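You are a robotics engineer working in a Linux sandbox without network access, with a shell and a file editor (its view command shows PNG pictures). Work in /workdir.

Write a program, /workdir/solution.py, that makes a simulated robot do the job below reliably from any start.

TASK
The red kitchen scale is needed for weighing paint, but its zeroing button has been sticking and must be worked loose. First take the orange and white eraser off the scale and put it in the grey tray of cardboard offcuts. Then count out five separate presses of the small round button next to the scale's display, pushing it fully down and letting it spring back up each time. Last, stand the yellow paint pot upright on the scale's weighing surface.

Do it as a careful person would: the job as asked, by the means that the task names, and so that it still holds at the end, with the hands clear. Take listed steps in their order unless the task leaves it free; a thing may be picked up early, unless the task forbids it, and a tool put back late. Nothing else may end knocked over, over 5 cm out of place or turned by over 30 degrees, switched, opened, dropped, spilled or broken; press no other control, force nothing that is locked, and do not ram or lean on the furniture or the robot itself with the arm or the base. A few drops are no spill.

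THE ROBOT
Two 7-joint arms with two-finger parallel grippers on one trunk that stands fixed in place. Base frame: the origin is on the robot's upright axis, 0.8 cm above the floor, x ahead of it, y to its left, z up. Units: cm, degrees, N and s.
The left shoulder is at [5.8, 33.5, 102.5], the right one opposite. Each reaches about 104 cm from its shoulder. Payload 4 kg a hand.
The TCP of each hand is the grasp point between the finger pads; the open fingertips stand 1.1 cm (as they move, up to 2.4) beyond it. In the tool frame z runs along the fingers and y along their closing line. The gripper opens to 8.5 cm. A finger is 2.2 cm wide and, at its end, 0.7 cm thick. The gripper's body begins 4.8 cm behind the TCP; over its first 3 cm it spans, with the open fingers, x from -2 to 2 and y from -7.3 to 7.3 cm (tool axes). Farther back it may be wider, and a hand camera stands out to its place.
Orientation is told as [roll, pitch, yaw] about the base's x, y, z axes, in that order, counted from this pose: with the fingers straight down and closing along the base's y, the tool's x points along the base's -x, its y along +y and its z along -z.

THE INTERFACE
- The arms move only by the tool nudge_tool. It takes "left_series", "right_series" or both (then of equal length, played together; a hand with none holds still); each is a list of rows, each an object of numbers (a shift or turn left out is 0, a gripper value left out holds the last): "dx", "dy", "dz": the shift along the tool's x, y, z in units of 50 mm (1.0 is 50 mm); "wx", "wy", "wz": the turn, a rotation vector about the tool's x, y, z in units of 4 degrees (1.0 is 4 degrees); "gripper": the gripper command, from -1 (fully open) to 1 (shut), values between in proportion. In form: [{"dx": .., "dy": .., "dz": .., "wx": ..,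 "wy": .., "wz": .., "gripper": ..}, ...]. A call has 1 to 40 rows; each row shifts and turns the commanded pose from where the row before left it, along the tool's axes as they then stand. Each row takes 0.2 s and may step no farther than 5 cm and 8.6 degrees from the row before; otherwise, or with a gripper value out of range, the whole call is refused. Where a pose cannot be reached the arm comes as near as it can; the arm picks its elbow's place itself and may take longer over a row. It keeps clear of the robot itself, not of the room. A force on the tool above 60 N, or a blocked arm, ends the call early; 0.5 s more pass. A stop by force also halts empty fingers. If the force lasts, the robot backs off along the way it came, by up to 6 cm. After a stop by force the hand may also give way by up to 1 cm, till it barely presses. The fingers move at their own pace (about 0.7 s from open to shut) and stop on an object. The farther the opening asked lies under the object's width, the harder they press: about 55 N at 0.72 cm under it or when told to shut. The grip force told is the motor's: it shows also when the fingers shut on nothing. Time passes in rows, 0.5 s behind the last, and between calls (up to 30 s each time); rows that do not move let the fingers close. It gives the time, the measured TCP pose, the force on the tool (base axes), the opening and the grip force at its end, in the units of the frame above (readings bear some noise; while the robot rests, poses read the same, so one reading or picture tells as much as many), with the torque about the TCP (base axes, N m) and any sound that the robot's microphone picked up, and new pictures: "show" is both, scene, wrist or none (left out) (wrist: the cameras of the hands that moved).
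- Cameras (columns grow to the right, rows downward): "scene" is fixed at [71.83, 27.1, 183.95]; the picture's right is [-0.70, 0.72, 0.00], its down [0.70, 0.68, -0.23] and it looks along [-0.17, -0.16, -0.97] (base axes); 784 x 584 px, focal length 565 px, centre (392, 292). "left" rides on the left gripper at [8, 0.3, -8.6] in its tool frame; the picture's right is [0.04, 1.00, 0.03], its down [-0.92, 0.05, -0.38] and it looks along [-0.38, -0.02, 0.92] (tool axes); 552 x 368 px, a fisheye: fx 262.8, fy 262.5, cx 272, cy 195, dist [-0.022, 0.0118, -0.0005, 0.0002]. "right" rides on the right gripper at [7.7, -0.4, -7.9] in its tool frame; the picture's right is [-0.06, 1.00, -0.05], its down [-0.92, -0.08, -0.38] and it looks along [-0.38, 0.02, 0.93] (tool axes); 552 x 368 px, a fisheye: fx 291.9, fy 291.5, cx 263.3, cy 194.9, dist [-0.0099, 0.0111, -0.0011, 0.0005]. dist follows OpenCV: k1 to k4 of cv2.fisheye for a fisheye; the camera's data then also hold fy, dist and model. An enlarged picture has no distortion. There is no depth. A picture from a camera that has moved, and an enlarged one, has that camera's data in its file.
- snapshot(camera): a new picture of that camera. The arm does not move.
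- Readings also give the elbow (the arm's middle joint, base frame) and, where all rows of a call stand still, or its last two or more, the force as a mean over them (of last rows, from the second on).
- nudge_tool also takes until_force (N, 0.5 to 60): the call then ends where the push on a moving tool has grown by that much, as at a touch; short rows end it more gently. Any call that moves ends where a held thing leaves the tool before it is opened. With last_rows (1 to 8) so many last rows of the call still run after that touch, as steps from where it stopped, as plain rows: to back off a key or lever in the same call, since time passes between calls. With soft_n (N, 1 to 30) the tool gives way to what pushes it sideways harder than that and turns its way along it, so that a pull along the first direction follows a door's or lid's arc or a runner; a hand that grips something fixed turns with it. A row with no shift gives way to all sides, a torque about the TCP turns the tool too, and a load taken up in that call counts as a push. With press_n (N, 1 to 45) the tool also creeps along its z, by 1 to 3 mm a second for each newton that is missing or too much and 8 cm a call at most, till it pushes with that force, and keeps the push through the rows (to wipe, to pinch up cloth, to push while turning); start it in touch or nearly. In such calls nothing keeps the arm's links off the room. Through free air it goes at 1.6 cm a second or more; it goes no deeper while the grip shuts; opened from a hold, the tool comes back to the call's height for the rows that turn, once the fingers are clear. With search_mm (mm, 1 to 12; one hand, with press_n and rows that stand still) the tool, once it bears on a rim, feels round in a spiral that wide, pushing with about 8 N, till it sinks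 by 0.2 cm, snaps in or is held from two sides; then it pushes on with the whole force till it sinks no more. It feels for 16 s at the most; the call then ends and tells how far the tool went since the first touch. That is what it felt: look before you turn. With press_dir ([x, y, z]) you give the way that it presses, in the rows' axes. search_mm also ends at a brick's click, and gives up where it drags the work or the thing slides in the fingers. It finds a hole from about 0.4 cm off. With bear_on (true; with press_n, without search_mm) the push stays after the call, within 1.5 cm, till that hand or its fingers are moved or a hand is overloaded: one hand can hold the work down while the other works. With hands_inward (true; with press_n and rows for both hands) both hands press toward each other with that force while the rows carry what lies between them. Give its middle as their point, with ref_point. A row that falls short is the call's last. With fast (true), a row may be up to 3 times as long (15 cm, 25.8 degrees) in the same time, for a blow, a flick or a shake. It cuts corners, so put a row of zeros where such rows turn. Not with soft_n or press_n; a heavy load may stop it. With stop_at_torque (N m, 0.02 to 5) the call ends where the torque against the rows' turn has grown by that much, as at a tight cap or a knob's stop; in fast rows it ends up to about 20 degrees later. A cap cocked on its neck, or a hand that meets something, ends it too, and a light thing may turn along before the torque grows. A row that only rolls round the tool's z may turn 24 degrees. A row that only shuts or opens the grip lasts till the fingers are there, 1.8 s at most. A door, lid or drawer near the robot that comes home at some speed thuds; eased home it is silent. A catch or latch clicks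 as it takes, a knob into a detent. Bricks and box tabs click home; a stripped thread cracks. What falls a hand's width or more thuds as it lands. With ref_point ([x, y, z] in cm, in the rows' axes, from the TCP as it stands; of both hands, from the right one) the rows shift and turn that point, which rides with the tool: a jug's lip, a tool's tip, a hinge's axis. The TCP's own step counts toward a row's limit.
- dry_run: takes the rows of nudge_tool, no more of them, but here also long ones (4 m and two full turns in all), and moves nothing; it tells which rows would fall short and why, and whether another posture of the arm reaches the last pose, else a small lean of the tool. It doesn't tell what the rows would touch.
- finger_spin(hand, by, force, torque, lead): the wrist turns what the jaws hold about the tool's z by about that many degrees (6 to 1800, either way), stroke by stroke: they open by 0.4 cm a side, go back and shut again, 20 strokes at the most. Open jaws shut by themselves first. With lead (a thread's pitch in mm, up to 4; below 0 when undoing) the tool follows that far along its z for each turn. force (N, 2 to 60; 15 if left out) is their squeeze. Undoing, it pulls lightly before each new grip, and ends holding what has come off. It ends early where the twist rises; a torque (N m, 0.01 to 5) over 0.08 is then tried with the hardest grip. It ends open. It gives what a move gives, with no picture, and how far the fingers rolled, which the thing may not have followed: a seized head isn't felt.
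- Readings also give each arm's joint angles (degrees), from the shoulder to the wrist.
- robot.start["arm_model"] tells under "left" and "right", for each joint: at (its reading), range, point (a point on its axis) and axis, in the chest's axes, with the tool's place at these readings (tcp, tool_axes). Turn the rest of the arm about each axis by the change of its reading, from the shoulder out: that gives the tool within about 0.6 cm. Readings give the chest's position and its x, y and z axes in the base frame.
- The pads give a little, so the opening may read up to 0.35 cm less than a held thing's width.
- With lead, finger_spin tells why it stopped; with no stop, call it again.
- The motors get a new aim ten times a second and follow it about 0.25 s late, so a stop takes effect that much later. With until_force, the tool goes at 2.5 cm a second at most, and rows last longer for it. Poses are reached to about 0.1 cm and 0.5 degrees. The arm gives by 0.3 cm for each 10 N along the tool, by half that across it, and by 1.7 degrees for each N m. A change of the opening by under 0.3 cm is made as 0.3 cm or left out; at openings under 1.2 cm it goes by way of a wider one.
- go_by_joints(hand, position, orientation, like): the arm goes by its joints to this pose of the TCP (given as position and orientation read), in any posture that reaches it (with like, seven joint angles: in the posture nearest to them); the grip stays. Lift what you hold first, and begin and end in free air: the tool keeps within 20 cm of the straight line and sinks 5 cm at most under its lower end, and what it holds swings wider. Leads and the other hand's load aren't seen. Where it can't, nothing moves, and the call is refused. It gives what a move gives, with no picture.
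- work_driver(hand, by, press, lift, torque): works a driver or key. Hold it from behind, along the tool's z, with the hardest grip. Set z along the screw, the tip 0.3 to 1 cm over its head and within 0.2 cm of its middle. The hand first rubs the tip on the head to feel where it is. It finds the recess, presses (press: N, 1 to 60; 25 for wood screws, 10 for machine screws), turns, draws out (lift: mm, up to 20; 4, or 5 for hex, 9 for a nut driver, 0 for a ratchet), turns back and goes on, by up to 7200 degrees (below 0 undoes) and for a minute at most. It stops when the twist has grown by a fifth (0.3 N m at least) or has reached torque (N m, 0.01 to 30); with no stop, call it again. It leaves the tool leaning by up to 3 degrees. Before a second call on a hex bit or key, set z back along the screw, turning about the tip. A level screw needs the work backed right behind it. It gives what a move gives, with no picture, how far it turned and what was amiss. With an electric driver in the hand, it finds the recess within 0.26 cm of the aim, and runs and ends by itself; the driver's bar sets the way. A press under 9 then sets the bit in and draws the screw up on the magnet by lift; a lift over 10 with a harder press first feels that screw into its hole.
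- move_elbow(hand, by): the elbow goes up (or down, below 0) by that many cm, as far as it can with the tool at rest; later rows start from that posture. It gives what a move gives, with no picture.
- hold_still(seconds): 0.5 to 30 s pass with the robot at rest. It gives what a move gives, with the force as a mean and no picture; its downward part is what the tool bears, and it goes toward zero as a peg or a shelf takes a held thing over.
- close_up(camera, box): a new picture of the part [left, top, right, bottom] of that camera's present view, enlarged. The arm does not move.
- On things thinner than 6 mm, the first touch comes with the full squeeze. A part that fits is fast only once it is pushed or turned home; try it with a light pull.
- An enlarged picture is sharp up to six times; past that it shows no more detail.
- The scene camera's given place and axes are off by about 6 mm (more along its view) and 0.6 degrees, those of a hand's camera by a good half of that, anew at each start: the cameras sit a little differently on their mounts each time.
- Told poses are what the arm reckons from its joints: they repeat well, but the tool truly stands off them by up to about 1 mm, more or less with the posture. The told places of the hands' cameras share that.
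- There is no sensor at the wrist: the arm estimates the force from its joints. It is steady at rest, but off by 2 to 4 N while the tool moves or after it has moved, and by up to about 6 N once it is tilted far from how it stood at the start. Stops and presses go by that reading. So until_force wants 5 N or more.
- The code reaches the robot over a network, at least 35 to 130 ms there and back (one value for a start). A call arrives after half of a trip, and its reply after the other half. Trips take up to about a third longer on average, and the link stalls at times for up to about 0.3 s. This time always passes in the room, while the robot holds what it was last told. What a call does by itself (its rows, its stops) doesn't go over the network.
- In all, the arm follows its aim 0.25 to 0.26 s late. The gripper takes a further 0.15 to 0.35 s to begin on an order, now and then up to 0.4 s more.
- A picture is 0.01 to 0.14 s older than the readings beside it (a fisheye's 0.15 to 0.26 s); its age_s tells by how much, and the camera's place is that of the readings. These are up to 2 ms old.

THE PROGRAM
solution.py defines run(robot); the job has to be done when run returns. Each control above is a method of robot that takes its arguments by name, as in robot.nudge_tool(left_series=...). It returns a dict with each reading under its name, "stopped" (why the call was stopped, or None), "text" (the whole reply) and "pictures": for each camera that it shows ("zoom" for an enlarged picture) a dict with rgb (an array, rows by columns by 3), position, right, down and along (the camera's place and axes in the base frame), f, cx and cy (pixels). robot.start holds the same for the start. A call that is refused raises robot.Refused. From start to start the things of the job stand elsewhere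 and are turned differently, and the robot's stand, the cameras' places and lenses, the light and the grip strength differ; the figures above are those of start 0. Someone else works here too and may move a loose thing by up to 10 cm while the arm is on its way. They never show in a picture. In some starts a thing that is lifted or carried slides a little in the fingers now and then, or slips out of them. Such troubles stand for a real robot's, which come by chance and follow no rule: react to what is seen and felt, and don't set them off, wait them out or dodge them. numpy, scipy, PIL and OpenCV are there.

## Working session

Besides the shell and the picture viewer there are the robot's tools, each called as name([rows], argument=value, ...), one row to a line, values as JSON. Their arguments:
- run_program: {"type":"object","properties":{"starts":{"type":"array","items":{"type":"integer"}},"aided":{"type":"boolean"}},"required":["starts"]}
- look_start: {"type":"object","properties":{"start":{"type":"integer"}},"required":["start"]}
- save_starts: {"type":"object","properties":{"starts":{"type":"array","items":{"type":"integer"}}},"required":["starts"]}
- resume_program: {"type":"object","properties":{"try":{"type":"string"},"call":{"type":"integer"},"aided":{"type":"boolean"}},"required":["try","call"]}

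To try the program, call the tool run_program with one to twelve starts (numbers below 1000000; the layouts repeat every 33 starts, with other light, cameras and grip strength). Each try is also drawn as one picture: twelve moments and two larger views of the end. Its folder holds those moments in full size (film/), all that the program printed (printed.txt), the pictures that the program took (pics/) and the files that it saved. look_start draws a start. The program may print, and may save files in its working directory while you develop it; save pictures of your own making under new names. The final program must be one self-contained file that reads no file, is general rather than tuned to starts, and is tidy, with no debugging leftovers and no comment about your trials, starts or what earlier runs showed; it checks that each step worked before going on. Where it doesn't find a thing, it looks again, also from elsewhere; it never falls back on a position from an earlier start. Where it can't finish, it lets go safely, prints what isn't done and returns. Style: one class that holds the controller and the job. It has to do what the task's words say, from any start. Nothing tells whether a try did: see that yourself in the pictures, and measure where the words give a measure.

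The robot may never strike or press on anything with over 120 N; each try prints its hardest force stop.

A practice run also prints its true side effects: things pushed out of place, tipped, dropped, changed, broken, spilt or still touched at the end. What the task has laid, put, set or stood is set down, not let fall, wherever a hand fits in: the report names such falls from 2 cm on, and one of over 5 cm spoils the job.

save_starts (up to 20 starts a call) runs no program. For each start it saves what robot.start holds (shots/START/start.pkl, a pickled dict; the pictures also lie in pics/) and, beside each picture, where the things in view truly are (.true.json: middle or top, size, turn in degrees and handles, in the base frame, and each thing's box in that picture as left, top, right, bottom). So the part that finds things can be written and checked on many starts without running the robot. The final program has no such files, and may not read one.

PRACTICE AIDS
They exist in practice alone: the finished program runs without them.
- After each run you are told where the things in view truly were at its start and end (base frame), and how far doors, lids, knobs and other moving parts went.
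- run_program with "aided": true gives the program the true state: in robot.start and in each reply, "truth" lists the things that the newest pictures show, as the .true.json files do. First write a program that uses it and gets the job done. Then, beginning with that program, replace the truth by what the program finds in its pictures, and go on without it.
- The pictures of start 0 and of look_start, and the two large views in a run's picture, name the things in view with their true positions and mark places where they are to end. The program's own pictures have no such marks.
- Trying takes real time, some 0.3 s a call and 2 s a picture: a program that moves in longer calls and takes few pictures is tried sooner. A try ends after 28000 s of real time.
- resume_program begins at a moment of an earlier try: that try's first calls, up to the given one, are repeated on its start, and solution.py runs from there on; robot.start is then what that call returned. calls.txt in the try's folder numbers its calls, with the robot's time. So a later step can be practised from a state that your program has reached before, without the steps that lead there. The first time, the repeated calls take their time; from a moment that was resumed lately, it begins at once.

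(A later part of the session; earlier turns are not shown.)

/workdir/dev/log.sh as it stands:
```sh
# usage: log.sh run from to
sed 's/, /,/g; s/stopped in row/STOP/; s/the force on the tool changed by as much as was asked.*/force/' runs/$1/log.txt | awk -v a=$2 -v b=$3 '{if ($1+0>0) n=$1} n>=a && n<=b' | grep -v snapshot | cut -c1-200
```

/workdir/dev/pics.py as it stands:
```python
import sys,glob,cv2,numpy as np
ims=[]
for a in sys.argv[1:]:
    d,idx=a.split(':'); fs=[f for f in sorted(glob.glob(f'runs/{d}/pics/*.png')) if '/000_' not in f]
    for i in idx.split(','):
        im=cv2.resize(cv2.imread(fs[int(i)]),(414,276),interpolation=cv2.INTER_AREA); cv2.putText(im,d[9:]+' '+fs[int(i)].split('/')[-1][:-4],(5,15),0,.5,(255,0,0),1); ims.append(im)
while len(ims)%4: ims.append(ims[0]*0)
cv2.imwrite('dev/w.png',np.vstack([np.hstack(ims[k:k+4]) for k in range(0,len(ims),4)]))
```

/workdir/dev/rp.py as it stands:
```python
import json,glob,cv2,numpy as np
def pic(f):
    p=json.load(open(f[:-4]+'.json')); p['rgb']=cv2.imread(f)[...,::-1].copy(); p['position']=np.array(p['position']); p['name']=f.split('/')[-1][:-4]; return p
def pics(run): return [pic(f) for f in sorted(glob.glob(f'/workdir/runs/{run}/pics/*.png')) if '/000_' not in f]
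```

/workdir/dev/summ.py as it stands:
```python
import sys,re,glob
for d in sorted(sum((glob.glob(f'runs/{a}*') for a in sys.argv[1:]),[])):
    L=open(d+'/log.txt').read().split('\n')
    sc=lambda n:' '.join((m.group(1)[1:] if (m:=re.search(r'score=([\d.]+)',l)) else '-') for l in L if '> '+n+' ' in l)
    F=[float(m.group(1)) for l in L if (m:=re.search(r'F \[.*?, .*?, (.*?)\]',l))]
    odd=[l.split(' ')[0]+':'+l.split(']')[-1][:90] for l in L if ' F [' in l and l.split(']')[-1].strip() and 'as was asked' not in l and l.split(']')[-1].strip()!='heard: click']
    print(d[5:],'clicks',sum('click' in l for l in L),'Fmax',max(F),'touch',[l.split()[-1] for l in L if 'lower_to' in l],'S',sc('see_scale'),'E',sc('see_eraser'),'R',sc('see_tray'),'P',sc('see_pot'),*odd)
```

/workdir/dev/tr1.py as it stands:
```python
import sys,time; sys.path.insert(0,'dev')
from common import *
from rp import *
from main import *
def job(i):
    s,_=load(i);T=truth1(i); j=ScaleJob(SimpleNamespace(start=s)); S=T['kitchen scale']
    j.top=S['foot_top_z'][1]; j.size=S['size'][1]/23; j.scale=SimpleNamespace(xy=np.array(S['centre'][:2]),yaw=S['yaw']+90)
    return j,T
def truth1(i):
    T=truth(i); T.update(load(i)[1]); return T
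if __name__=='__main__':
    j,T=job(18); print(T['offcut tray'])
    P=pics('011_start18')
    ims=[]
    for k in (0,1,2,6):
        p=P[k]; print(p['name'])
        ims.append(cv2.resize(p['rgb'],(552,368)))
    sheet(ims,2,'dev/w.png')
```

run_program(starts=[24,25,26,27,28,29,31])

```text
start 24: the program ran to its end; ended at 162 s after 96 calls; force stops 0; side effects: none; picture: runs/013_start24/film.png
truly, at the start (base frame, cm): eraser middle [63.4, 6.8, 81.3], turned -134.0 degrees; offcut tray top [63.4, 35.3, 79.3], turned -23.0 degrees; kitchen scale tare button middle [59.7, -3.0, 80.8], slid to -0.0 (shut 0.0, open 0.2); yellow paint pot middle [67.7, -22.1, 82.0], turned -88.0 degrees; kitchen scale pan top [68.8, 5.1, 80.7], turned -76.0 degrees; yellow paint lid middle [67.7, -22.1, 84.8], turned -88.0 degrees; cardboard offcut middle [58.6, 35.0, 79.5], turned -35.0 degrees; cardboard offcut middle [62.4, 33.4, 79.5], turned -33.0 degrees; offcut tray middle [63.4, 35.3, 80.9], turned -23.0 degrees; cardboard offcut middle [60.6, 38.9, 79.5], turned -27.0 degrees; cardboard offcut middle [66.2, 31.8, 79.5], turned -24.0 degrees; cardboard offcut middle [64.5, 37.2, 79.5], turned -21.0 degrees; kitchen scale middle [67.0, 4.6, 79.8], turned -76.0 degrees; glue tip cap middle [79.2, -27.8, 79.4], turned 122.0 degrees; instant glue bottle middle [86.2, -21.0, 84.2], turned -92.0 degrees
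truly, at the end (base frame, cm): eraser middle [63.7, 35.7, 80.2], turned -153.0 degrees; offcut tray top [63.4, 35.3, 79.3], turned -23.0 degrees; kitchen scale tare button middle [59.7, -3.0, 80.8], slid to -0.0 (shut 0.0, open 0.2); yellow paint pot middle [68.5, 4.7, 83.8], turned -69.0 degrees; kitchen scale pan top [68.8, 5.1, 80.7], turned -76.0 degrees; cardboard offcut middle [58.6, 35.0, 79.5], turned -35.0 degrees; cardboard offcut middle [60.6, 38.9, 79.5], turned -27.0 degrees; offcut tray middle [63.4, 35.3, 80.9], turned -23.0 degrees; cardboard offcut middle [62.4, 33.4, 79.5], turned -33.0 degrees; cardboard offcut middle [66.2, 31.8, 79.5], turned -24.0 degrees; coin middle [74.7, -53.8, 79.0], turned -92.0 degrees; glue tip cap middle [79.2, -27.8, 79.4], turned 122.0 degrees; yellow paint lid middle [68.5, 4.7, 86.7], turned -69.0 degrees; kitchen scale middle [67.0, 4.6, 79.8], turned -76.0 degrees; coin middle [82.1, -55.3, 79.0], turned -29.0 degrees
truly, parts that move: kitchen scale tare button slides from 0 (shut) to 2 (open) mm: -0 at the start, -0 to 2.1 on the way, -0 at the end; cardboard paddle slides from -6 (shut) to 1 (open) mm: -0.1 at the start, -0.1 to -0.1 on the way, -0.1 at the end; open box crank turns from 0 (shut) to 360 (open) degrees: -0 at the start, -0 to -0 on the way, -0 at the end; coin bank drawer slides from 0 (shut) to 85 (open) mm: 0 at the start, 0 to 0 on the way, 0 at the end
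Done: put the eraser in the tray
Done: press the button five times
Done: stand the paint pot on the scale

start 25: the program ran to its end; ended at 162 s after 97 calls; force stops 0; side effects: none; picture: runs/013_start25/film.png
truly, at the start (base frame, cm): eraser middle [62.2, 2.2, 81.9], turned 19.0 degrees; offcut tray top [58.8, 29.5, 79.8], turned 84.0 degrees; kitchen scale tare button middle [55.8, -8.7, 81.4], slid to -0.0 (shut 0.0, open 0.2); yellow paint pot middle [63.2, -28.6, 82.6], turned -99.0 degrees; kitchen scale pan top [65.8, -1.3, 81.3], turned -81.0 degrees; yellow paint lid middle [63.2, -28.6, 85.5], turned -99.0 degrees; cardboard offcut middle [56.1, 25.7, 80.0], turned 80.0 degrees; cardboard offcut middle [60.5, 24.9, 80.0], turned 72.0 degrees; offcut tray middle [58.8, 29.5, 81.5], turned 84.0 degrees; cardboard offcut middle [56.6, 29.9, 80.0], turned 86.0 degrees; cardboard offcut middle [60.9, 29.1, 80.0], turned 74.0 degrees; kitchen scale middle [63.9, -1.6, 80.4], turned -81.0 degrees; cardboard offcut middle [61.4, 33.3, 80.0], turned 82.0 degrees
truly, at the end (base frame, cm): eraser middle [59.0, 29.4, 80.8], turned -4.0 degrees; offcut tray top [58.8, 29.5, 79.8], turned 84.0 degrees; kitchen scale tare button middle [55.8, -8.7, 81.4], slid to -0.0 (shut 0.0, open 0.2); yellow paint pot middle [65.8, -1.1, 84.5], turned -76.0 degrees; kitchen scale pan top [65.8, -1.3, 81.3], turned -81.0 degrees; offcut tray middle [58.8, 29.5, 81.5], turned 84.0 degrees; cardboard offcut middle [56.6, 29.9, 80.0], turned 86.0 degrees; cardboard offcut middle [61.4, 33.3, 80.0], turned 82.0 degrees; cardboard offcut middle [56.1, 25.7, 80.0], turned 80.0 degrees; cardboard offcut middle [60.9, 29.1, 80.0], turned 74.0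 degrees; cardboard offcut middle [60.5, 24.9, 80.0], turned 72.0 degrees
truly, parts that move: kitchen scale tare button slides from 0 (shut) to 2 (open) mm: -0 at the start, -0 to 2.1 on the way, -0 at the end; cardboard paddle slides from -7 (shut) to 1 (open) mm: -0.1 at the start, -0.1 to -0.1 on the way, -0.1 at the end; open box crank turns from 0 (shut) to 360 (open) degrees: -0 at the start, -0 to -0 on the way, -0 at the end; coin bank drawer slides from 0 (shut) to 86 (open) mm: 0 at the start, 0 to 0 on the way, 0 at the end
Done: put the eraser in the tray
Done: press the button five times
Done: stand the paint pot on the scale

start 26: the program ran to its end; ended at 160 s after 95 calls; force stops 0; side effects: none; picture: runs/013_start26/film.png
truly, at the start (base frame, cm): eraser middle [68.3, -7.9, 75.7], turned -39.0 degrees; offcut tray top [60.6, 12.5, 73.8], turned 20.0 degrees; kitchen scale tare button middle [55.5, -13.0, 75.3], slid to -0.0 (shut 0.0, open 0.2); yellow paint pot middle [62.0, -30.6, 76.3], turned -104.0 degrees; kitchen scale pan top [65.0, -6.8, 75.2], turned -85.0 degrees; yellow paint lid middle [62.0, -30.6, 79.0], turned -104.0 degrees; cardboard offcut middle [56.4, 13.2, 74.0], turned 16.0 degrees; cardboard offcut middle [57.5, 9.2, 74.0], turned 9.0 degrees; offcut tray middle [60.6, 12.5, 75.4], turned 20.0 degrees; cardboard offcut middle [60.0, 14.5, 74.0], turned 23.0 degrees; cardboard offcut middle [61.1, 10.6, 74.0], turned 11.0 degrees; cardboard offcut middle [64.7, 11.9, 74.0], turned 19.0 degrees; kitchen scale middle [63.3, -7.0, 74.3], turned -85.0 degrees; glue tip cap middle [77.4, -33.5, 73.9], turned 56.0 degrees
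truly, at the end (base frame, cm): eraser middle [60.5, 12.0, 74.7], turned -69.0 degrees; offcut tray top [60.6, 12.5, 73.8], turned 20.0 degrees; kitchen scale tare button middle [55.5, -13.0, 75.3], slid to -0.0 (shut 0.0, open 0.2); yellow paint pot middle [65.0, -6.3, 78.1], turned -80.0 degrees; kitchen scale pan top [65.1, -6.8, 75.2], turned -85.0 degrees; cardboard offcut middle [60.0, 14.5, 74.0], turned 23.0 degrees; cardboard offcut middle [56.4, 13.2, 74.0], turned 16.0 degrees; offcut tray middle [60.6, 12.5, 75.4], turned 20.0 degrees; glue tip cap middle [77.4, -33.5, 73.9], turned 56.0 degrees; yellow paint lid middle [65.0, -6.3, 80.7], turned -80.0 degrees; cardboard offcut middle [61.1, 10.6, 74.0], turned 11.0 degrees; cardboard offcut middle [57.5, 9.2, 74.0], turned 9.0 degrees; cardboard offcut middle [64.7, 11.9, 74.0], turned 19.0 degrees
truly, parts that move: kitchen scale tare button slides from 0 (shut) to 2 (open) mm: -0 at the start, -0 to 1.9 on the way, -0 at the end; open box crank turns from 0 (shut) to 360 (open) degrees: -0 at the start, -0 to -0 on the way, -0 at the end; cardboard paddle slides from -6 (shut) to 1 (open) mm: -0.1 at the start, -0.1 to -0.1 on the way, -0.1 at the end; coin bank crank turns from 0 (shut) to 360 (open) degrees: -0 at the start, -0 to -0 on the way, -0 at the end; coin tipper turns from 0 (shut) to 62 (open) degrees: -0 at the start, -0 to -0 on the way, -0 at the end; coin bank drawer slides from 0 (shut) to 79 (open) mm: 0 at the start, 0 to 0 on the way, 0 at the end
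Done: put the eraser in the tray
Done: press the button five times
Done: stand the paint pot on the scale

start 27: the program ran to its end; ended at 176 s after 107 calls; force stops 0; side effects: none; picture: runs/013_start27/film.png
truly, at the start (base frame, cm): eraser middle [69.0, 2.6, 84.4], turned -133.0 degrees; offcut tray top [62.9, 31.8, 82.2], turned -137.0 degrees; kitchen scale tare button middle [59.4, -6.0, 83.9], slid to -0.0 (shut 0.0, open 0.2); yellow paint pot middle [65.8, -26.8, 85.0], turned -82.0 degrees; kitchen scale pan top [71.1, -1.1, 83.7], turned -95.0 degrees; yellow paint lid middle [65.8, -26.8, 88.0], turned -82.0 degrees; cardboard offcut middle [58.3, 30.6, 82.4], turned -138.0 degrees; offcut tray middle [62.9, 31.8, 84.0], turned -137.0 degrees; cardboard offcut middle [64.3, 30.0, 82.4], turned -134.0 degrees; cardboard offcut middle [61.5, 33.5, 82.4], turned -146.0 degrees; kitchen scale middle [69.1, -0.9, 82.8], turned -95.0 degrees; cardboard offcut middle [67.4, 33.0, 82.4], turned -141.0 degrees; cardboard offcut middle [64.6, 36.5, 82.4], turned -148.0 degrees
truly, at the end (base frame, cm): eraser middle [62.8, 31.6, 83.2], turned 136.0 degrees; offcut tray top [62.9, 31.8, 82.2], turned -137.0 degrees; kitchen scale tare button middle [59.4, -6.0, 83.9], slid to -0.0 (shut 0.0, open 0.2); yellow paint pot middle [70.8, -1.1, 87.0], turned -62.0 degrees; kitchen scale pan top [71.1, -1.1, 83.7], turned -95.0 degrees; cardboard offcut middle [58.3, 30.6, 82.4], turned -138.0 degrees; cardboard offcut middle [61.5, 33.5, 82.4], turned -146.0 degrees; offcut tray middle [62.9, 31.8, 84.0], turned -137.0 degrees; cardboard offcut middle [64.6, 36.5, 82.4], turned -148.0 degrees; cardboard offcut middle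 [64.3, 30.0, 82.4], turned -134.0 degrees; cardboard offcut middle [67.4, 33.0, 82.4], turned -141.0 degrees; glue tip cap middle [76.6, -42.6, 82.3], turned 70.0 degrees; instant glue bottle middle [81.6, -32.9, 87.3], turned -16.0 degrees
truly, parts that move: kitchen scale tare button slides from 0 (shut) to 2 (open) mm: -0 at the start, -0 to 2.2 on the way, -0 at the end; open box crank turns from 0 (shut) to 360 (open) degrees: -0 at the start, -0 to -0 on the way, -0 at the end; cardboard paddle slides from -7 (shut) to 1 (open) mm: -0.1 at the start, -0.1 to -0.1 on the way, -0.1 at the end
Done: put the eraser in the tray
Done: press the button five times
Done: stand the paint pot on the scale

start 28: the program ran to its end; ended at 166 s after 96 calls; force stops 0; side effects: none; picture: runs/013_start28/film.png
truly, at the start (base frame, cm): eraser middle [58.5, -8.4, 82.0], turned -179.0 degrees; offcut tray top [63.2, 35.1, 79.9], turned 36.0 degrees; kitchen scale tare button middle [50.4, -6.7, 81.5], slid to -0.0 (shut 0.0, open 0.2); yellow paint pot middle [59.2, -26.9, 82.7], turned -88.0 degrees; kitchen scale pan top [62.0, -2.3, 81.4], turned -97.0 degrees; yellow paint lid middle [59.2, -26.9, 85.6], turned -88.0 degrees; cardboard offcut middle [61.0, 30.7, 80.1], turned 25.0 degrees; cardboard offcut middle [58.7, 34.5, 80.1], turned 32.0 degrees; kitchen scale middle [60.1, -2.0, 80.4], turned -97.0 degrees; offcut tray middle [63.2, 35.1, 81.6], turned 36.0 degrees; cardboard offcut middle [64.4, 33.2, 80.1], turned 27.0 degrees; cardboard offcut middle [62.1, 37.0, 80.1], turned 39.0 degrees
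truly, at the end (base frame, cm): eraser middle [63.3, 35.0, 80.9], turned 163.0 degrees; offcut tray top [63.2, 35.1, 79.9], turned 36.0 degrees; kitchen scale tare button middle [50.4, -6.7, 81.5], slid to -0.0 (shut 0.0, open 0.2); yellow paint pot middle [61.6, -1.8, 84.6], turned -66.0 degrees; kitchen scale pan top [62.0, -2.3, 81.4], turned -97.0 degrees; cardboard offcut middle [58.7, 34.5, 80.1], turned 32.0 degrees; offcut tray middle [63.2, 35.1, 81.6], turned 36.0 degrees; cardboard offcut middle [62.1, 37.0, 80.1], turned 39.0 degrees; cardboard offcut middle [61.0, 30.7, 80.1], turned 25.0 degrees; cardboard offcut middle [64.4, 33.2, 80.1], turned 27.0 degrees; cardboard offcut middle [67.8, 35.7, 80.1], turned 35.0 degrees; instant glue bottle middle [79.6, -29.8, 84.9], turned -45.0 degrees
truly, parts that move: kitchen scale tare button slides from 0 (shut) to 2 (open) mm: -0 at the start, -0 to 2.1 on the way, -0 at the end; open box crank turns from 0 (shut) to 360 (open) degrees: -0 at the start, -0 to -0 on the way, -0 at the end; cardboard paddle slides from -7 (shut) to 1 (open) mm: -0.1 at the start, -0.1 to -0.1 on the way, -0.1 at the end; coin bank drawer slides from 0 (shut) to 87 (open) mm: 0 at the start, 0 to 0 on the way, 0 at the end
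Done: put the eraser in the tray
Done: press the button five times
Done: stand the paint pot on the scale

start 29: the program ran to its end; ended at 239 s after 150 calls; force stops 0; side effects: none; picture: runs/013_start29/film.png
truly, at the start (base frame, cm): eraser middle [62.6, 5.8, 83.6], turned 98.0 degrees; offcut tray top [66.2, 31.1, 81.5], turned -35.0 degrees; kitchen scale tare button middle [56.4, -7.4, 83.1], slid to -0.0 (shut 0.0, open 0.2); yellow paint pot middle [64.5, -26.2, 84.3], turned -89.0 degrees; kitchen scale pan top [66.0, 0.8, 83.0], turned -77.0 degrees; yellow paint lid middle [64.5, -26.2, 87.2], turned -89.0 degrees; cardboard offcut middle [61.2, 31.8, 81.7], turned -47.0 degrees; cardboard offcut middle [64.7, 29.3, 81.7], turned -44.0 degrees; kitchen scale middle [64.1, 0.4, 82.0], turned -77.0 degrees; offcut tray middle [66.2, 31.1, 83.2], turned -35.0 degrees; cardboard offcut middle [64.0, 35.3, 81.7], turned -39.0 degrees; cardboard offcut middle [68.3, 26.9, 81.7], turned -36.0 degrees; cardboard offcut middle [67.6, 32.8, 81.7], turned -32.0 degrees
truly, at the end (base frame, cm): eraser middle [66.2, 31.6, 82.5], turned -169.0 degrees; offcut tray top [66.2, 31.1, 81.5], turned -35.0 degrees; kitchen scale tare button middle [56.4, -7.4, 83.1], slid to -0.0 (shut 0.0, open 0.2); yellow paint pot middle [65.9, 0.9, 86.2], turned -67.0 degrees; kitchen scale pan top [66.0, 0.8, 83.0], turned -77.0 degrees; cardboard offcut middle [61.2, 31.8, 81.7], turned -47.0 degrees; cardboard offcut middle [64.0, 35.3, 81.7], turned -39.0 degrees; offcut tray middle [66.2, 31.1, 83.2], turned -35.0 degrees; cardboard offcut middle [64.7, 29.3, 81.7], turned -44.0 degrees; cardboard offcut middle [68.3, 26.9, 81.7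], turned -36.0 degrees; glue tip cap middle [75.3, -37.4, 81.6], turned 77.0 degrees; coin middle [72.2, -61.5, 81.2], turned -33.0 degrees; cardboard top panel middle [82.8, 29.3, 81.2], turned -82.0 degrees; yellow paint lid middle [65.9, 0.9, 89.2], turned -67.0 degrees
truly, parts that move: kitchen scale tare button slides from 0 (shut) to 2 (open) mm: -0 at the start, -0 to 2.2 on the way, -0 at the end; open box crank turns from 0 (shut) to 360 (open) degrees: -0 at the start, -0 to -0 on the way, -0 at the end; cardboard paddle slides from -7 (shut) to 1 (open) mm: -0.1 at the start, -0.1 to -0.1 on the way, -0.1 at the end
Done: put the eraser in the tray
Done: press the button five times
Done: stand the paint pot on the scale

start 31: the program ran to its end; ended at 171 s after 98 calls; force stops 0; side effects: none; picture: runs/013_start31/film.png
truly, at the start (base frame, cm): eraser middle [77.7, -10.0, 84.0], turned 64.0 degrees; offcut tray top [73.9, 12.7, 81.8], turned -16.0 degrees; kitchen scale tare button middle [57.9, -12.1, 83.4], slid to -0.0 (shut 0.0, open 0.2); yellow paint pot middle [66.5, -36.8, 84.6], turned -115.0 degrees; kitchen scale pan top [70.3, -10.8, 83.3], turned -112.0 degrees; yellow paint lid middle [66.5, -36.8, 87.5], turned -115.0 degrees
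truly, at the end (base frame, cm): eraser middle [73.6, 13.2, 82.8], turned 71.0 degrees; offcut tray top [73.9, 12.7, 81.8], turned -16.0 degrees; kitchen scale tare button middle [57.9, -12.1, 83.4], slid to -0.0 (shut 0.0, open 0.2); yellow paint pot middle [70.6, -10.4, 86.5], turned -86.0 degrees; kitchen scale pan top [70.3, -10.8, 83.3], turned -112.0 degrees; yellow paint lid middle [70.6, -10.4, 89.5], turned -86.0 degrees; cardboard offcut middle [70.5, 16.0, 82.0], turned -20.0 degrees
truly, parts that move: kitchen scale tare button slides from 0 (shut) to 2 (open) mm: -0 at the start, -0 to 2.1 on the way, -0 at the end; open box crank turns from 0 (shut) to 360 (open) degrees: -0 at the start, -0 to -0 on the way, -0 at the end; cardboard paddle slides from -7 (shut) to 1 (open) mm: -0.1 at the start, -0.1 to -0.1 on the way, -0.1 at the end; coin bank drawer slides from 0 (shut) to 87 (open) mm: 0 at the start, 0 to 0 on the way, 0 at the end; coin tipper turns from 0 (shut) to 62 (open) degrees: -0 at the start, -0 to -0 on the way, -0 at the end; push rod slides from -1 (shut) to 26 (open) mm: -0.1 at the start, -0.1 to -0.1 on the way, -0.1 at the end
Done: put the eraser in the tray
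Done: press the button five times
Done: stand the paint pot on the scale
```

```bash
cd /workdir && python3 dev/summ.py 013 | cut -c1-330; cat dev/main.py dev/inject.py dev/tail.py > solution.py
```

```text
013_start24 clicks 5 Fmax 11.4 touch ['0.66', 'None', '0.08'] S .84 .64 .83 .70 .86 .65 .86 E .51 .50 .49 .49 .41 R .67 .65 .65 P .82 .87 .87 .85 .64 .88
013_start25 clicks 5 Fmax 13.9 touch ['0.02', 'None', '0.13'] S .86 .71 .85 .76 .85 .71 .85 E .48 .58 .48 .29 .52 R .69 .65 .67 P .84 .86 .84 .79 .64 .89
013_start26 clicks 5 Fmax 14.4 touch ['0.14', 'None', '0.58'] S .87 .73 .80 .85 .86 .72 .86 E .51 .38 .41 .40 .37 R .68 .66 .68 P .90 .90 .90 .87 .73 .91
013_start27 clicks 5 Fmax 13.3 touch ['0.37', 'None', '0.01'] S .82 .70 .86 .86 .78 .84 .72 .85 E .38 .47 .44 .49 .48 .49 .45 R .72 .70 .71 .69 P .89 .89 .89 .87 .73 .89
013_start28 clicks 5 Fmax 20.4 touch ['-0.26', 'None', '0.15'] S .78 .77 .60 .77 .83 .75 .84 E .40 .33 .36 .36 .26 R .77 .73 .73 P .83 .86 .83 .82 .55 .88
013_start29 clicks 5 Fmax 18.8 touch ['0.32', 'None', '0.00'] S .83 .70 .82 .84 .84 .83 .84 .73 .84 .73 .83 E .45 - .21 - .23 - .28 - .17 - .33 .29 - - - .30 R .73 .71 .72 .72 .72 .72 .71 P .85 .85 .81 .77 .62 .86
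013_start31 clicks 5 Fmax 14.6 touch ['0.40', 'None', '0.25'] S .83 .67 .87 .82 .87 .74 .90 E .43 .41 .38 .38 .37 R .74 .69 .69 P .83 .87 .84 .81 .62 .87
```

run_program(starts=[24,25,26,28,31,0])

```text
start 24: the program ran to its end; ended at 212 s after 129 calls; force stops 0; side effects: none; picture: runs/014_start24/film.png
truly, at the start (base frame, cm): eraser middle [63.4, 6.8, 81.3], turned -134.0 degrees; offcut tray top [63.4, 35.3, 79.3], turned -23.0 degrees; kitchen scale tare button middle [59.7, -3.0, 80.8], slid to -0.0 (shut 0.0, open 0.2); yellow paint pot middle [67.7, -22.1, 82.0], turned -88.0 degrees; kitchen scale pan top [68.8, 5.1, 80.7], turned -76.0 degrees; yellow paint lid middle [67.7, -22.1, 84.8], turned -88.0 degrees; cardboard offcut middle [58.6, 35.0, 79.5], turned -35.0 degrees; cardboard offcut middle [62.4, 33.4, 79.5], turned -33.0 degrees; offcut tray middle [63.4, 35.3, 80.9], turned -23.0 degrees; cardboard offcut middle [60.6, 38.9, 79.5], turned -27.0 degrees; cardboard offcut middle [66.2, 31.8, 79.5], turned -24.0 degrees; cardboard offcut middle [64.5, 37.2, 79.5], turned -21.0 degrees; kitchen scale middle [67.0, 4.6, 79.8], turned -76.0 degrees; glue tip cap middle [79.2, -27.8, 79.4], turned 122.0 degrees; instant glue bottle middle [86.2, -21.0, 84.2], turned -92.0 degrees
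truly, at the end (base frame, cm): eraser middle [63.4, 35.6, 80.2], turned -141.0 degrees; offcut tray top [63.4, 35.4, 79.3], turned -23.0 degrees; kitchen scale tare button middle [59.7, -3.0, 80.8], slid to -0.0 (shut 0.0, open 0.2); yellow paint pot middle [68.9, 4.4, 83.8], turned -46.0 degrees; kitchen scale pan top [68.8, 5.1, 80.7], turned -76.0 degrees; cardboard offcut middle [58.6, 35.1, 79.5], turned -35.0 degrees; cardboard offcut middle [60.6, 38.9, 79.5], turned -27.0 degrees; offcut tray middle [63.4, 35.4, 80.9], turned -23.0 degrees; cardboard offcut middle [62.4, 33.4, 79.5], turned -32.0 degrees; cardboard offcut middle [66.2, 31.8, 79.5], turned -24.0 degrees; coin middle [74.7, -53.8, 79.0], turned -92.0 degrees; glue tip cap middle [79.2, -27.8, 79.4], turned 122.0 degrees; yellow paint lid middle [68.9, 4.4, 86.7], turned -46.0 degrees; kitchen scale middle [67.0, 4.6, 79.8], turned -76.0 degrees; coin middle [82.1, -55.3, 79.0], turned -29.0 degrees
truly, parts that move: kitchen scale tare button slides from 0 (shut) to 2 (open) mm: -0 at the start, -0 to 2.1 on the way, -0 at the end; cardboard paddle slides from -6 (shut) to 1 (open) mm: -0.1 at the start, -0.1 to -0.1 on the way, -0.1 at the end; open box crank turns from 0 (shut) to 360 (open) degrees: -0 at the start, -0 to -0 on the way, -0 at the end; coin bank drawer slides from 0 (shut) to 85 (open) mm: 0 at the start, 0 to 0 on the way, 0 at the end
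inject eraser tray 0.8
Done: put the eraser in the tray
Done: press the button five times
inject pot 2.3
Done: stand the paint pot on the scale

start 25: the program ran to its end; ended at 207 s after 128 calls; force stops 0; side effects: none; picture: runs/014_start25/film.png
truly, at the start (base frame, cm): eraser middle [62.2, 2.2, 81.9], turned 19.0 degrees; offcut tray top [58.8, 29.5, 79.8], turned 84.0 degrees; kitchen scale tare button middle [55.8, -8.7, 81.4], slid to -0.0 (shut 0.0, open 0.2); yellow paint pot middle [63.2, -28.6, 82.6], turned -99.0 degrees; kitchen scale pan top [65.8, -1.3, 81.3], turned -81.0 degrees; yellow paint lid middle [63.2, -28.6, 85.5], turned -99.0 degrees; cardboard offcut middle [56.1, 25.7, 80.0], turned 80.0 degrees; cardboard offcut middle [60.5, 24.9, 80.0], turned 72.0 degrees; offcut tray middle [58.8, 29.5, 81.5], turned 84.0 degrees; cardboard offcut middle [56.6, 29.9, 80.0], turned 86.0 degrees; cardboard offcut middle [60.9, 29.1, 80.0], turned 74.0 degrees; kitchen scale middle [63.9, -1.6, 80.4], turned -81.0 degrees; cardboard offcut middle [61.4, 33.3, 80.0], turned 82.0 degrees
truly, at the end (base frame, cm): eraser middle [59.1, 29.4, 80.8], turned -5.0 degrees; offcut tray top [58.8, 29.5, 79.8], turned 84.0 degrees; kitchen scale tare button middle [55.8, -8.7, 81.4], slid to -0.0 (shut 0.0, open 0.2); yellow paint pot middle [68.3, 0.2, 84.5], turned 154.0 degrees; kitchen scale pan top [65.8, -1.3, 81.3], turned -81.0 degrees; offcut tray middle [58.8, 29.5, 81.5], turned 84.0 degrees; cardboard offcut middle [56.6, 29.9, 80.0], turned 86.0 degrees; cardboard offcut middle [61.4, 33.3, 80.0], turned 83.0 degrees; cardboard offcut middle [56.1, 25.7, 80.0], turned 80.0 degrees; cardboard offcut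 middle [60.9, 29.1, 80.0], turned 74.0 degrees; cardboard offcut middle [60.5, 24.9, 80.0], turned 72.0 degrees
truly, parts that move: kitchen scale tare button slides from 0 (shut) to 2 (open) mm: -0 at the start, -0 to 2.1 on the way, -0 at the end; cardboard paddle slides from -7 (shut) to 1 (open) mm: -0.1 at the start, -0.1 to -0.1 on the way, -0.1 at the end; open box crank turns from 0 (shut) to 360 (open) degrees: -0 at the start, -0 to -0 on the way, -0 at the end; coin bank drawer slides from 0 (shut) to 86 (open) mm: 0 at the start, 0 to 0 on the way, 0 at the end
inject eraser tray 1.8
Done: put the eraser in the tray
Done: press the button five times
inject pot 1.5
Done: stand the paint pot on the scale

start 26: the program ran to its end; ended at 219 s after 129 calls; force stops 0; side effects: none; picture: runs/014_start26/film.png
truly, at the start (base frame, cm): eraser middle [68.3, -7.9, 75.7], turned -39.0 degrees; offcut tray top [60.6, 12.5, 73.8], turned 20.0 degrees; kitchen scale tare button middle [55.5, -13.0, 75.3], slid to -0.0 (shut 0.0, open 0.2); yellow paint pot middle [62.0, -30.6, 76.3], turned -104.0 degrees; kitchen scale pan top [65.0, -6.8, 75.2], turned -85.0 degrees; yellow paint lid middle [62.0, -30.6, 79.0], turned -104.0 degrees; cardboard offcut middle [56.4, 13.2, 74.0], turned 16.0 degrees; cardboard offcut middle [57.5, 9.2, 74.0], turned 9.0 degrees; offcut tray middle [60.6, 12.5, 75.4], turned 20.0 degrees; cardboard offcut middle [60.0, 14.5, 74.0], turned 23.0 degrees; cardboard offcut middle [61.1, 10.6, 74.0], turned 11.0 degrees; cardboard offcut middle [64.7, 11.9, 74.0], turned 19.0 degrees; kitchen scale middle [63.3, -7.0, 74.3], turned -85.0 degrees; glue tip cap middle [77.4, -33.5, 73.9], turned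 56.0 degrees
truly, at the end (base frame, cm): eraser middle [60.6, 12.4, 74.6], turned 19.0 degrees; offcut tray top [60.5, 12.6, 73.8], turned 20.0 degrees; kitchen scale tare button middle [55.4, -12.0, 75.3], slid to -0.0 (shut 0.0, open 0.2); yellow paint pot middle [65.0, -5.4, 78.1], turned -169.0 degrees; kitchen scale pan top [65.0, -5.8, 75.2], turned -85.0 degrees; cardboard offcut middle [60.0, 14.5, 74.0], turned 23.0 degrees; cardboard offcut middle [56.4, 13.2, 74.0], turned 16.0 degrees; offcut tray middle [60.5, 12.6, 75.4], turned 20.0 degrees; glue tip cap middle [77.4, -33.5, 73.9], turned 56.0 degrees; yellow paint lid middle [65.0, -5.4, 80.7], turned -169.0 degrees; cardboard offcut middle [61.1, 10.5, 74.0], turned 8.0 degrees; cardboard offcut middle [57.5, 9.2, 74.0], turned 7.0 degrees; cardboard offcut middle [64.7, 12.0, 74.0], turned 19.0 degrees
truly, parts that move: kitchen scale tare button slides from 0 (shut) to 2 (open) mm: -0 at the start, -0 to 1.9 on the way, -0 at the end; open box crank turns from 0 (shut) to 360 (open) degrees: -0 at the start, -0 to -0 on the way, -0 at the end; cardboard paddle slides from -6 (shut) to 1 (open) mm: -0.1 at the start, -0.1 to -0.1 on the way, -0.1 at the end; coin bank crank turns from 0 (shut) to 360 (open) degrees: -0 at the start, -0 to -0 on the way, -0 at the end; coin tipper turns from 0 (shut) to 62 (open) degrees: -0 at the start, -0 to -0 on the way, -0 at the end; coin bank drawer slides from 0 (shut) to 79 (open) mm: 0 at the start, 0 to 0 on the way, 0 at the end
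inject eraser tray 0.8
Done: put the eraser in the tray
Done: press the button five times
inject pot 2.3
Done: stand the paint pot on the scale

start 28: the program ran to its end; ended at 368 s after 236 calls; force stops 0; side effects: paint yellow tipped; scrap tray was pushed out of place; picture: runs/014_start28/film.png
truly, at the start (base frame, cm): eraser middle [58.5, -8.4, 82.0], turned -179.0 degrees; offcut tray top [63.2, 35.1, 79.9], turned 36.0 degrees; kitchen scale tare button middle [50.4, -6.7, 81.5], slid to -0.0 (shut 0.0, open 0.2); yellow paint pot middle [59.2, -26.9, 82.7], turned -88.0 degrees; kitchen scale pan top [62.0, -2.3, 81.4], turned -97.0 degrees; yellow paint lid middle [59.2, -26.9, 85.6], turned -88.0 degrees; cardboard offcut middle [61.0, 30.7, 80.1], turned 25.0 degrees; cardboard offcut middle [58.7, 34.5, 80.1], turned 32.0 degrees; kitchen scale middle [60.1, -2.0, 80.4], turned -97.0 degrees; offcut tray middle [63.2, 35.1, 81.6], turned 36.0 degrees; cardboard offcut middle [64.4, 33.2, 80.1], turned 27.0 degrees; cardboard offcut middle [62.1, 37.0, 80.1], turned 39.0 degrees
truly, at the end (base frame, cm): eraser middle [65.2, 43.4, 81.1], turned -171.0 degrees; offcut tray top [64.8, 43.1, 79.9], turned 11.0 degrees; kitchen scale tare button middle [50.4, -6.7, 81.5], slid to -0.0 (shut 0.0, open 0.2); yellow paint pot middle [57.4, -17.6, 82.6], turned 10.0 degrees; kitchen scale pan top [62.0, -2.3, 81.4], turned -97.0 degrees; cardboard offcut middle [60.8, 39.8, 80.1], turned 0.0 degrees; cardboard offcut middle [60.2, 44.2, 80.1], turned 8.0 degrees; yellow paint lid middle [57.6, -20.4, 82.3], turned 10.0 degrees; offcut tray middle [64.8, 43.1, 81.6], turned 11.0 degrees; cardboard offcut middle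 [64.9, 40.7, 80.1], turned 3.0 degrees; cardboard offcut middle [64.6, 46.0, 80.1], turned 11.0 degrees; cardboard offcut middle [69.1, 41.6, 80.1], turned 11.0 degrees; instant glue bottle middle [79.6, -29.8, 84.9], turned -45.0 degrees
truly, parts that move: kitchen scale tare button slides from 0 (shut) to 2 (open) mm: -0 at the start, -0 to 2.1 on the way, -0 at the end; open box crank turns from 0 (shut) to 360 (open) degrees: -0 at the start, -0 to -0 on the way, -0 at the end; cardboard paddle slides from -7 (shut) to 1 (open) mm: -0.1 at the start, -0.1 to -0.1 on the way, -0.1 at the end; coin bank drawer slides from 0 (shut) to 87 (open) mm: 0 at the start, 0 to 0 on the way, 0 at the end; coin tipper turns from 0 (shut) to 62 (open) degrees: -0 at the start, -0 to -0 on the way, -0 at the end; push rod slides from -1 (shut) to 25 (open) mm: -0.1 at the start, -0.1 to -0.1 on the way, -0.1 at the end; coin bank crank turns from 0 (shut) to 360 (open) degrees: -0 at the start, -0 to -0 on the way, -0 at the end
inject eraser scale 1.2
Done: put the eraser in the tray
Done: press the button five times
inject pot 0.7
Stopped: the paint pot could not be stood on the scale. Not done: stand the paint pot on the scale

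start 31: the program ran to its end; ended at 178 s after 106 calls; force stops 0; side effects: none; picture: runs/014_start31/film.png
truly, at the start (base frame, cm): eraser middle [77.7, -10.0, 84.0], turned 64.0 degrees; offcut tray top [73.9, 12.7, 81.8], turned -16.0 degrees; kitchen scale tare button middle [57.9, -12.1, 83.4], slid to -0.0 (shut 0.0, open 0.2); yellow paint pot middle [66.5, -36.8, 84.6], turned -115.0 degrees; kitchen scale pan top [70.3, -10.8, 83.3], turned -112.0 degrees; yellow paint lid middle [66.5, -36.8, 87.5], turned -115.0 degrees
truly, at the end (base frame, cm): eraser middle [75.7, 10.7, 82.7], turned 74.0 degrees; offcut tray top [73.9, 12.7, 81.8], turned -16.0 degrees; kitchen scale tare button middle [58.3, -11.5, 83.4], slid to -0.0 (shut 0.0, open 0.2); yellow paint pot middle [70.8, -9.7, 86.5], turned -152.0 degrees; kitchen scale pan top [70.7, -9.7, 83.3], turned -110.0 degrees; yellow paint lid middle [70.8, -9.7, 89.5], turned -152.0 degrees; cardboard offcut middle [68.1, 16.0, 82.0], turned 16.0 degrees; cardboard offcut middle [69.5, 16.0, 82.0], turned 63.0 degrees
truly, parts that move: kitchen scale tare button slides from 0 (shut) to 2 (open) mm: -0 at the start, -0 to 2.1 on the way, -0 at the end; open box crank turns from 0 (shut) to 360 (open) degrees: -0 at the start, -0 to -0 on the way, -0 at the end; cardboard paddle slides from -7 (shut) to 1 (open) mm: -0.1 at the start, -0.1 to -0.1 on the way, -0.1 at the end; coin bank drawer slides from 0 (shut) to 87 (open) mm: 0 at the start, 0 to 0 on the way, 0 at the end; coin tipper turns from 0 (shut) to 62 (open) degrees: -0 at the start, -0 to -0 on the way, -0 at the end; push rod slides from -1 (shut) to 26 (open) mm: -0.1 at the start, -0.1 to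 -0.1 on the way, -0.1 at the end
inject eraser tray 0.8
Done: put the eraser in the tray
Done: press the button five times
inject pot 2.3
Done: stand the paint pot on the scale

start 0: the program ran to its end; ended at 244 s after 152 calls; force stops 0; side effects: none; picture: runs/014_start0/film.png
truly, at the start (base frame, cm): eraser middle [68.4, 6.8, 81.2], turned 20.0 degrees; offcut tray top [69.9, 45.1, 79.1], turned -59.0 degrees; kitchen scale tare button middle [55.3, -5.1, 80.7], slid to -0.0 (shut 0.0, open 0.2); yellow paint pot middle [65.2, -22.6, 81.9], turned -72.0 degrees; kitchen scale pan top [65.2, 2.2, 80.6], turned -81.0 degrees; kitchen scale middle [63.4, 1.9, 79.7], turned -81.0 degrees; yellow paint lid middle [65.2, -22.6, 84.7], turned -72.0 degrees; cardboard offcut middle [70.1, 40.5, 79.3], turned -60.0 degrees; cardboard offcut middle [67.9, 44.1, 79.3], turned -68.0 degrees; cardboard offcut middle [65.8, 47.7, 79.3], turned -71.0 degrees; offcut tray middle [69.9, 45.1, 80.8], turned -59.0 degrees; cardboard offcut middle [71.9, 46.1, 79.3], turned -57.0 degrees; cardboard offcut middle [69.7, 49.7, 79.3], turned -63.0 degrees; cardboard strip middle [86.6, 1.7, 88.6], turned -40.0 degrees; cardboard top panel middle [84.7, 32.8, 78.9], turned -80.0 degrees
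truly, at the end (base frame, cm): eraser middle [70.1, 45.1, 80.1], turned -8.0 degrees; offcut tray top [69.9, 45.1, 79.1], turned -59.0 degrees; kitchen scale tare button middle [55.4, -5.1, 80.7], slid to -0.0 (shut 0.0, open 0.2); yellow paint pot middle [65.0, 2.4, 83.7], turned -54.0 degrees; kitchen scale pan top [65.3, 2.3, 80.6], turned -81.0 degrees; cardboard offcut middle [65.8, 47.7, 79.3], turned -71.0 degrees; cardboard offcut middle [67.9, 44.1, 79.3], turned -68.0 degrees; cardboard offcut middle [70.1, 40.5, 79.3], turned -60.0 degrees; offcut tray middle [69.9, 45.1, 80.8], turned -59.0 degrees; cardboard offcut middle [69.7, 49.7, 79.3], turned -63.0 degrees; cardboard offcut middle [71.9, 46.1, 79.3], turned -57.0 degrees
truly, parts that move: kitchen scale tare button slides from 0 (shut) to 2 (open) mm: -0 at the start, -0 to 2.1 on the way, -0 at the end; cardboard paddle slides from -6 (shut) to 1 (open) mm: -0.1 at the start, -0.1 to -0.1 on the way, -0.1 at the end; open box crank turns from 0 (shut) to 360 (open) degrees: -0 at the start, -0 to -0 on the way, -0 at the end; coin bank drawer slides from 0 (shut) to 86 (open) mm: 0 at the start, 0 to 0 on the way, 0 at the end; coin bank crank turns from 0 (shut) to 360 (open) degrees: -0 at the start, -0 to -0 on the way, -0 at the end; push rod slides from -1 (shut) to 25 (open) mm: -0.1 at the start, -0.1 to -0.1 on the way, -0.1 at the end; coin tipper turns from 0 (shut) to 62 (open) degrees: -0 at the start, -0 to -0 on the way, -0 at the end
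inject eraser scale 0.5
Done: put the eraser in the tray
Done: press the button five times
inject pot 1.5
Done: stand the paint pot on the scale
```

```bash
cd /workdir && sh dev/log.sh 014_start28 20 62 | cut -c1-170; cat > /tmp/a.py <<'E'
import sys; sys.path.insert(0,'dev')
from tr1 import *
print([p['name'] for p in pics('014_start28')])
print([p['name'] for p in pics('013_start29')])
E
python3 /tmp/a.py
```

```text
   > see_eraser {xy=[58.66,-8.71] yaw=0.00 length=4.04 width=2.44 fill=0.87 score=0.36 foot=81.40}
   > has_moved False
21 34.6 l 2 [58.71,-8.77,83.99] [0,5,-180] F [-0.4,0.7,0.1] o 2.3 57.6 j [34,59,-17,51,19,68,-49]
22 36.4 l 6 [58.74,-8.74,87.37] [0,5,-180] F [0.8,1.0,-0.8] o 2.3 57.6 j [34,57,-17,49,19,73,-48]
23 38.6 l 8 [60.61,7.98,87.31] [0,5,180] F [0.8,-1.1,0.7] o 2.3 57.7 j [17,46,-18,71,17,61,-37]
24 39.8 l 2 [60.62,7.97,87.31] [0,5,180] F [0.6,-1.1,1.1] o 3.0 0.0 j [17,46,-18,71,17,61,-37]
25 41.4 l 2 [60.62,7.97,87.31] [0,5,180] F [0.6,-1.2,0.9] o 0.0 46.5 j [17,46,-18,71,17,61,-37]
26 43.2 l 6 [60.56,7.94,93.52] [0,5,180] F [-0.2,-0.3,0.1] o 0.0 46.5 j [16,43,-20,66,17,69,-36]
27 45.2 l 2 [60.57,7.95,93.49] [0,5,180] F [-0.1,-0.4,0.2] o 8.46 0.1 j [16,43,-20,66,17,69,-36]
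28 47.2 l 7 [57.9,9.2,101.44] [0,12,155] F [-0.7,0.9,0.5] o 8.46 0.1 j [8,32,-28,75,17,66,-12]
   > see_eraser {xy=[59.66,10.27] yaw=29.05 length=4.13 width=1.43 fill=0.85 score=0.26 foot=79.51}
   > see_scale {xy=[60.35,-2.38] yaw=-6.91 length=23.07 width=17.87 fill=0.94 score=0.83}
30 50.1 l 10 [60.57,34.87,101.31] [0,12,-179] F [-0.4,-1.1,0.6] o 8.46 0.0 j [-16,27,-21,80,11,62,-8]
   > see_tray {xy=[63.56,34.92] yaw=37 score=0.72}
   > choose_eraser_grip {hand=left turn=0 lean=0 width=2.29 release=1.00 cost=30.64}
32 53.0 l 2 [60.58,34.84,101.32] [0,12,-179] F [-0.6,-1.1,0.9] o 4.68 0.2 j [-16,27,-21,80,11,62,-8]
33 55.6 l 9 [59.81,10.28,93.46] [0,0,-151] F [-0.7,0.0,0.5] o 4.68 0.0 j [16,43,-14,65,10,73,-59]
34 57.2 l 5 [59.59,10.28,89.0] [0,0,-151] F [-0.7,0.0,2.3] o 4.68 0.0 j [16,46,-13,69,10,67,-59]
   > see_eraser {xy=[59.14,9.93] yaw=30.96 length=4.13 width=1.18 fill=0.89 score=0.29 foot=79.51}
36 58.3 l 2 [59.14,9.94,86.53] [0,0,-149] F [-0.5,-0.4,1.0] o 4.68 0.1 j [17,46,-13,72,10,63,-61]
   > see_eraser {xy=[59.51,10.08] yaw=29.74 length=4.25 width=1.28 fill=0.88 score=0.24 foot=79.51}
38 59.5 l 2 [59.55,10.15,86.27] [0,0,-150] F [-0.5,-0.1,0.6] o 4.68 0.1 j [17,47,-12,71,10,63,-60]
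39 61.9 l 9 [59.62,10.09,83.49] [0,0,-150] F [-0.8,0.9,2.7] o 4.68 0.1 j [16,49,-13,72,12,60,-61] STOP 9 (left hand): force
   > lower_to_touch 1.85
40 62.9 l 2 [59.57,10.05,83.87] [0,0,-150] F [-0.2,-0.5,1.1] o 4.68 0.1 j [16,49,-13,72,12,60,-61]
   > see_eraser {xy=[59.21,9.97] yaw=30.65 length=3.57 width=1.25 fill=0.87 score=0.31 foot=79.51}
   > has_moved False
42 64.7 l 2 [59.58,10.06,83.87] [0,0,-150] F [-0.3,-0.5,1.0] o 1.25 57.9 j [16,49,-13,72,12,60,-61]
43 66.5 l 6 [59.55,10.03,87.25] [0,0,-150] F [-0.4,0.5,-0.8] o 1.25 58.1 j [16,46,-14,70,11,64,-60]
44 69.7 l 13 [63.5,34.96,87.17] [0,0,169] F [-0.2,-0.4,0.2] o 1.25 57.6 j [-14,47,-24,72,19,65,0]
   > tray_in_place False
46 73.5 l 15 [60.79,1.6,87.15] [0,0,150] F [-1.0,0.2,0.9] o 1.25 58.1 j [19,55,-26,56,22,73,-11]
47 75.5 l 10 [60.83,1.58,85.77] [0,0,150] F [1.0,0.5,1.9] o 1.25 57.6 j [19,56,-26,57,22,71,-12] STOP 7 (left hand): force
   > lower_to_touch 3.73
48 76.9 l 2 [60.83,1.58,85.76] [0,0,150] F [0.6,0.0,1.4] o 2.26 0.0 j [19,56,-26,56,22,72,-11]
49 78.7 l 6 [60.78,1.57,93.5] [0,0,150] F [-0.5,0.2,-0.5] o 2.26 0.1 j [20,52,-26,49,20,82,-10]
50 80.5 l 2 [60.76,1.54,93.5] [0,0,150] F [-0.5,-0.1,-0.2] o 8.46 0.1 j [20,52,-26,49,20,82,-10]
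51 82.3 l 6 [58.2,3.07,101.43] [0,12,150] F [-0.1,0.7,0.2] o 8.46 0.1 j [15,36,-28,68,19,68,-12]
   > see_eraser {xy=[60.88,1.26] yaw=-29.74 length=4.17 width=1.45 fill=0.86 score=0.25 foot=81.40}
   > see_scale {xy=[60.27,-2.45] yaw=-6.84 length=23.02 width=17.81 fill=0.91 score=0.85}
53 85.3 l 11 [60.67,34.86,101.49] [0,12,-178] F [0.0,-0.4,0.8] o 8.46 0.2 j [-15,27,-20,80,11,62,-8]
   > see_tray {xy=[65.0,42.92] yaw=12 score=0.75}
   > choose_eraser_grip {hand=left turn=0 lean=0 width=2.29 release=1.00 cost=0.70}
55 88.2 l 2 [60.66,34.82,101.49] [0,12,-178] F [0.0,-0.5,0.8] o 4.68 0.0 j [-15,27,-20,80,11,62,-8]
56 91.2 l 11 [60.84,1.25,93.34] [0,0,150] F [0.2,0.1,1.4] o 4.68 0.0 j [22,53,-24,48,20,83,-10]
57 92.2 l 2 [60.79,1.28,90.93] [0,0,150] F [-0.6,1.1,1.4] o 4.68 0.0 j [21,53,-24,52,19,78,-10]
   > see_eraser {xy=[60.36,1.6] yaw=-29.98 length=4.40 width=1.48 fill=0.92 score=0.28 foot=81.40}
59 93.3 l 2 [60.48,1.64,88.47] [0,0,150] F [-0.8,1.2,0.4] o 4.68 0.0 j [20,54,-24,56,20,74,-11]
   > see_eraser {xy=[60.29,1.59] yaw=-29.74 length=4.50 width=1.54 fill=0.91 score=0.26 foot=81.40}
61 94.6 l 2 [60.22,1.58,88.13] [0,0,150] F [-0.4,0.3,1.5] o 4.68 0.1 j [21,54,-24,56,20,74,-11]
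62 97.0 l 9 [60.25,1.59,84.72] [0,0,150] F [-0.1,-0.5,2.1] o 4.68 0.0 j [20,56,-24,58,22,70,-12]
['007_scene', '008_left', '009_right', '011_left', '016_left', '019_left', '025_left', '036_left', '038_left', '044_left', '046_left', '051_left', '056_left', '065_left', '067_left', '072_left', '075_left', '081_left', '086_left', '094_left', '097_left', '101_right', '105_right', '140_right', '142_right', '144_right', '147_right', '156_right', '158_right', '161_right', '166_right', '168_right', '170_right', '172_scene', '175_right', '179_right', '181_right', '184_right', '186_scene', '189_right', '193_right', '195_right', '198_right', '200_scene', '203_right', '205_right', '207_right', '213_right', '215_right', '218_right', '220_right', '223_right', '228_right', '230_right', '233_right', '235_scene', '238_right', '240_right', '242_right', '248_right', '250_right', '253_right', '255_right', '257_right', '263_right', '265_right', '267_right', '269_scene', '271_right']
['007_scene', '008_left', '009_right', '011_left', '016_left', '023_left', '025_left', '030_left', '037_left', '039_left', '044_left', '051_left', '053_left', '058_left', '065_left', '067_left', '072_left', '075_left', '079_left', '084_left', '086_left', '092_left', '105_left', '107_left', '111_right', '116_right', '154_right', '156_right', '158_right', '160_right', '174_left', '181_right']
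```

```bash
cd /workdir && python3 - <<'E'
import sys; sys.path.insert(0,'dev')
from tr1 import *
print([(i,p['name']) for i,p in enumerate(pics('014_start28'))][:24])
E
python3 dev/pics.py 014_start28:6,7,8,9,10,11,12,13 013_start29:4,5,6,7,10,13,16,17; grep -n snapshot runs/014_start28/log.txt | head -16 | tr '\n' ' '; head -60 runs/014_start28/calls.txt | tail -22 | cut -c1-110
```

```text
[(0, '007_scene'), (1, '008_left'), (2, '009_right'), (3, '011_left'), (4, '016_left'), (5, '019_left'), (6, '025_left'), (7, '036_left'), (8, '038_left'), (9, '044_left'), (10, '046_left'), (11, '051_left'), (12, '056_left'), (13, '065_left'), (14, '067_left'), (15, '072_left'), (16, '075_left'), (17, '081_left'), (18, '086_left'), (19, '094_left'), (20, '097_left'), (21, '101_right'), (22, '105_right'), (23, '140_right')]
5:5 snapshot {'camera': 'scene'} 6:6 snapshot {'camera': 'left'} 7:7 snapshot {'camera': 'right'} 14:9 snapshot {'camera': 'left'} 22:13 snapshot {'camera': 'left'} 25:15 snapshot {'camera': 'left'} 32:20 snapshot {'camera': 'left'} 43:29 snapshot {'camera': 'left'} 47:31 snapshot {'camera': 'left'} 53:35 snapshot {'camera': 'left'} 56:37 snapshot {'camera': 'left'} 62:41 snapshot {'camera': 'left'} 68:45 snapshot {'camera': 'left'} 77:52 snapshot {'camera': 'left'} 81:54 snapshot {'camera': 'left'} 87:58 snapshot {'camera': 'left'} 39 61.9 s nudge_tool
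40 62.9 s nudge_tool
41 63.0 s snapshot
42 64.7 s nudge_tool
43 66.5 s nudge_tool
44 69.7 s nudge_tool
45 69.8 s snapshot
46 73.5 s nudge_tool
47 75.5 s nudge_tool
48 76.9 s nudge_tool
49 78.7 s nudge_tool
50 80.5 s nudge_tool
51 82.3 s nudge_tool
52 82.4 s snapshot
53 85.3 s nudge_tool
54 85.5 s snapshot
55 88.2 s nudge_tool
56 91.2 s nudge_tool
57 92.2 s nudge_tool
58 92.3 s snapshot
59 93.3 s nudge_tool
60 93.5 s snapshot
```

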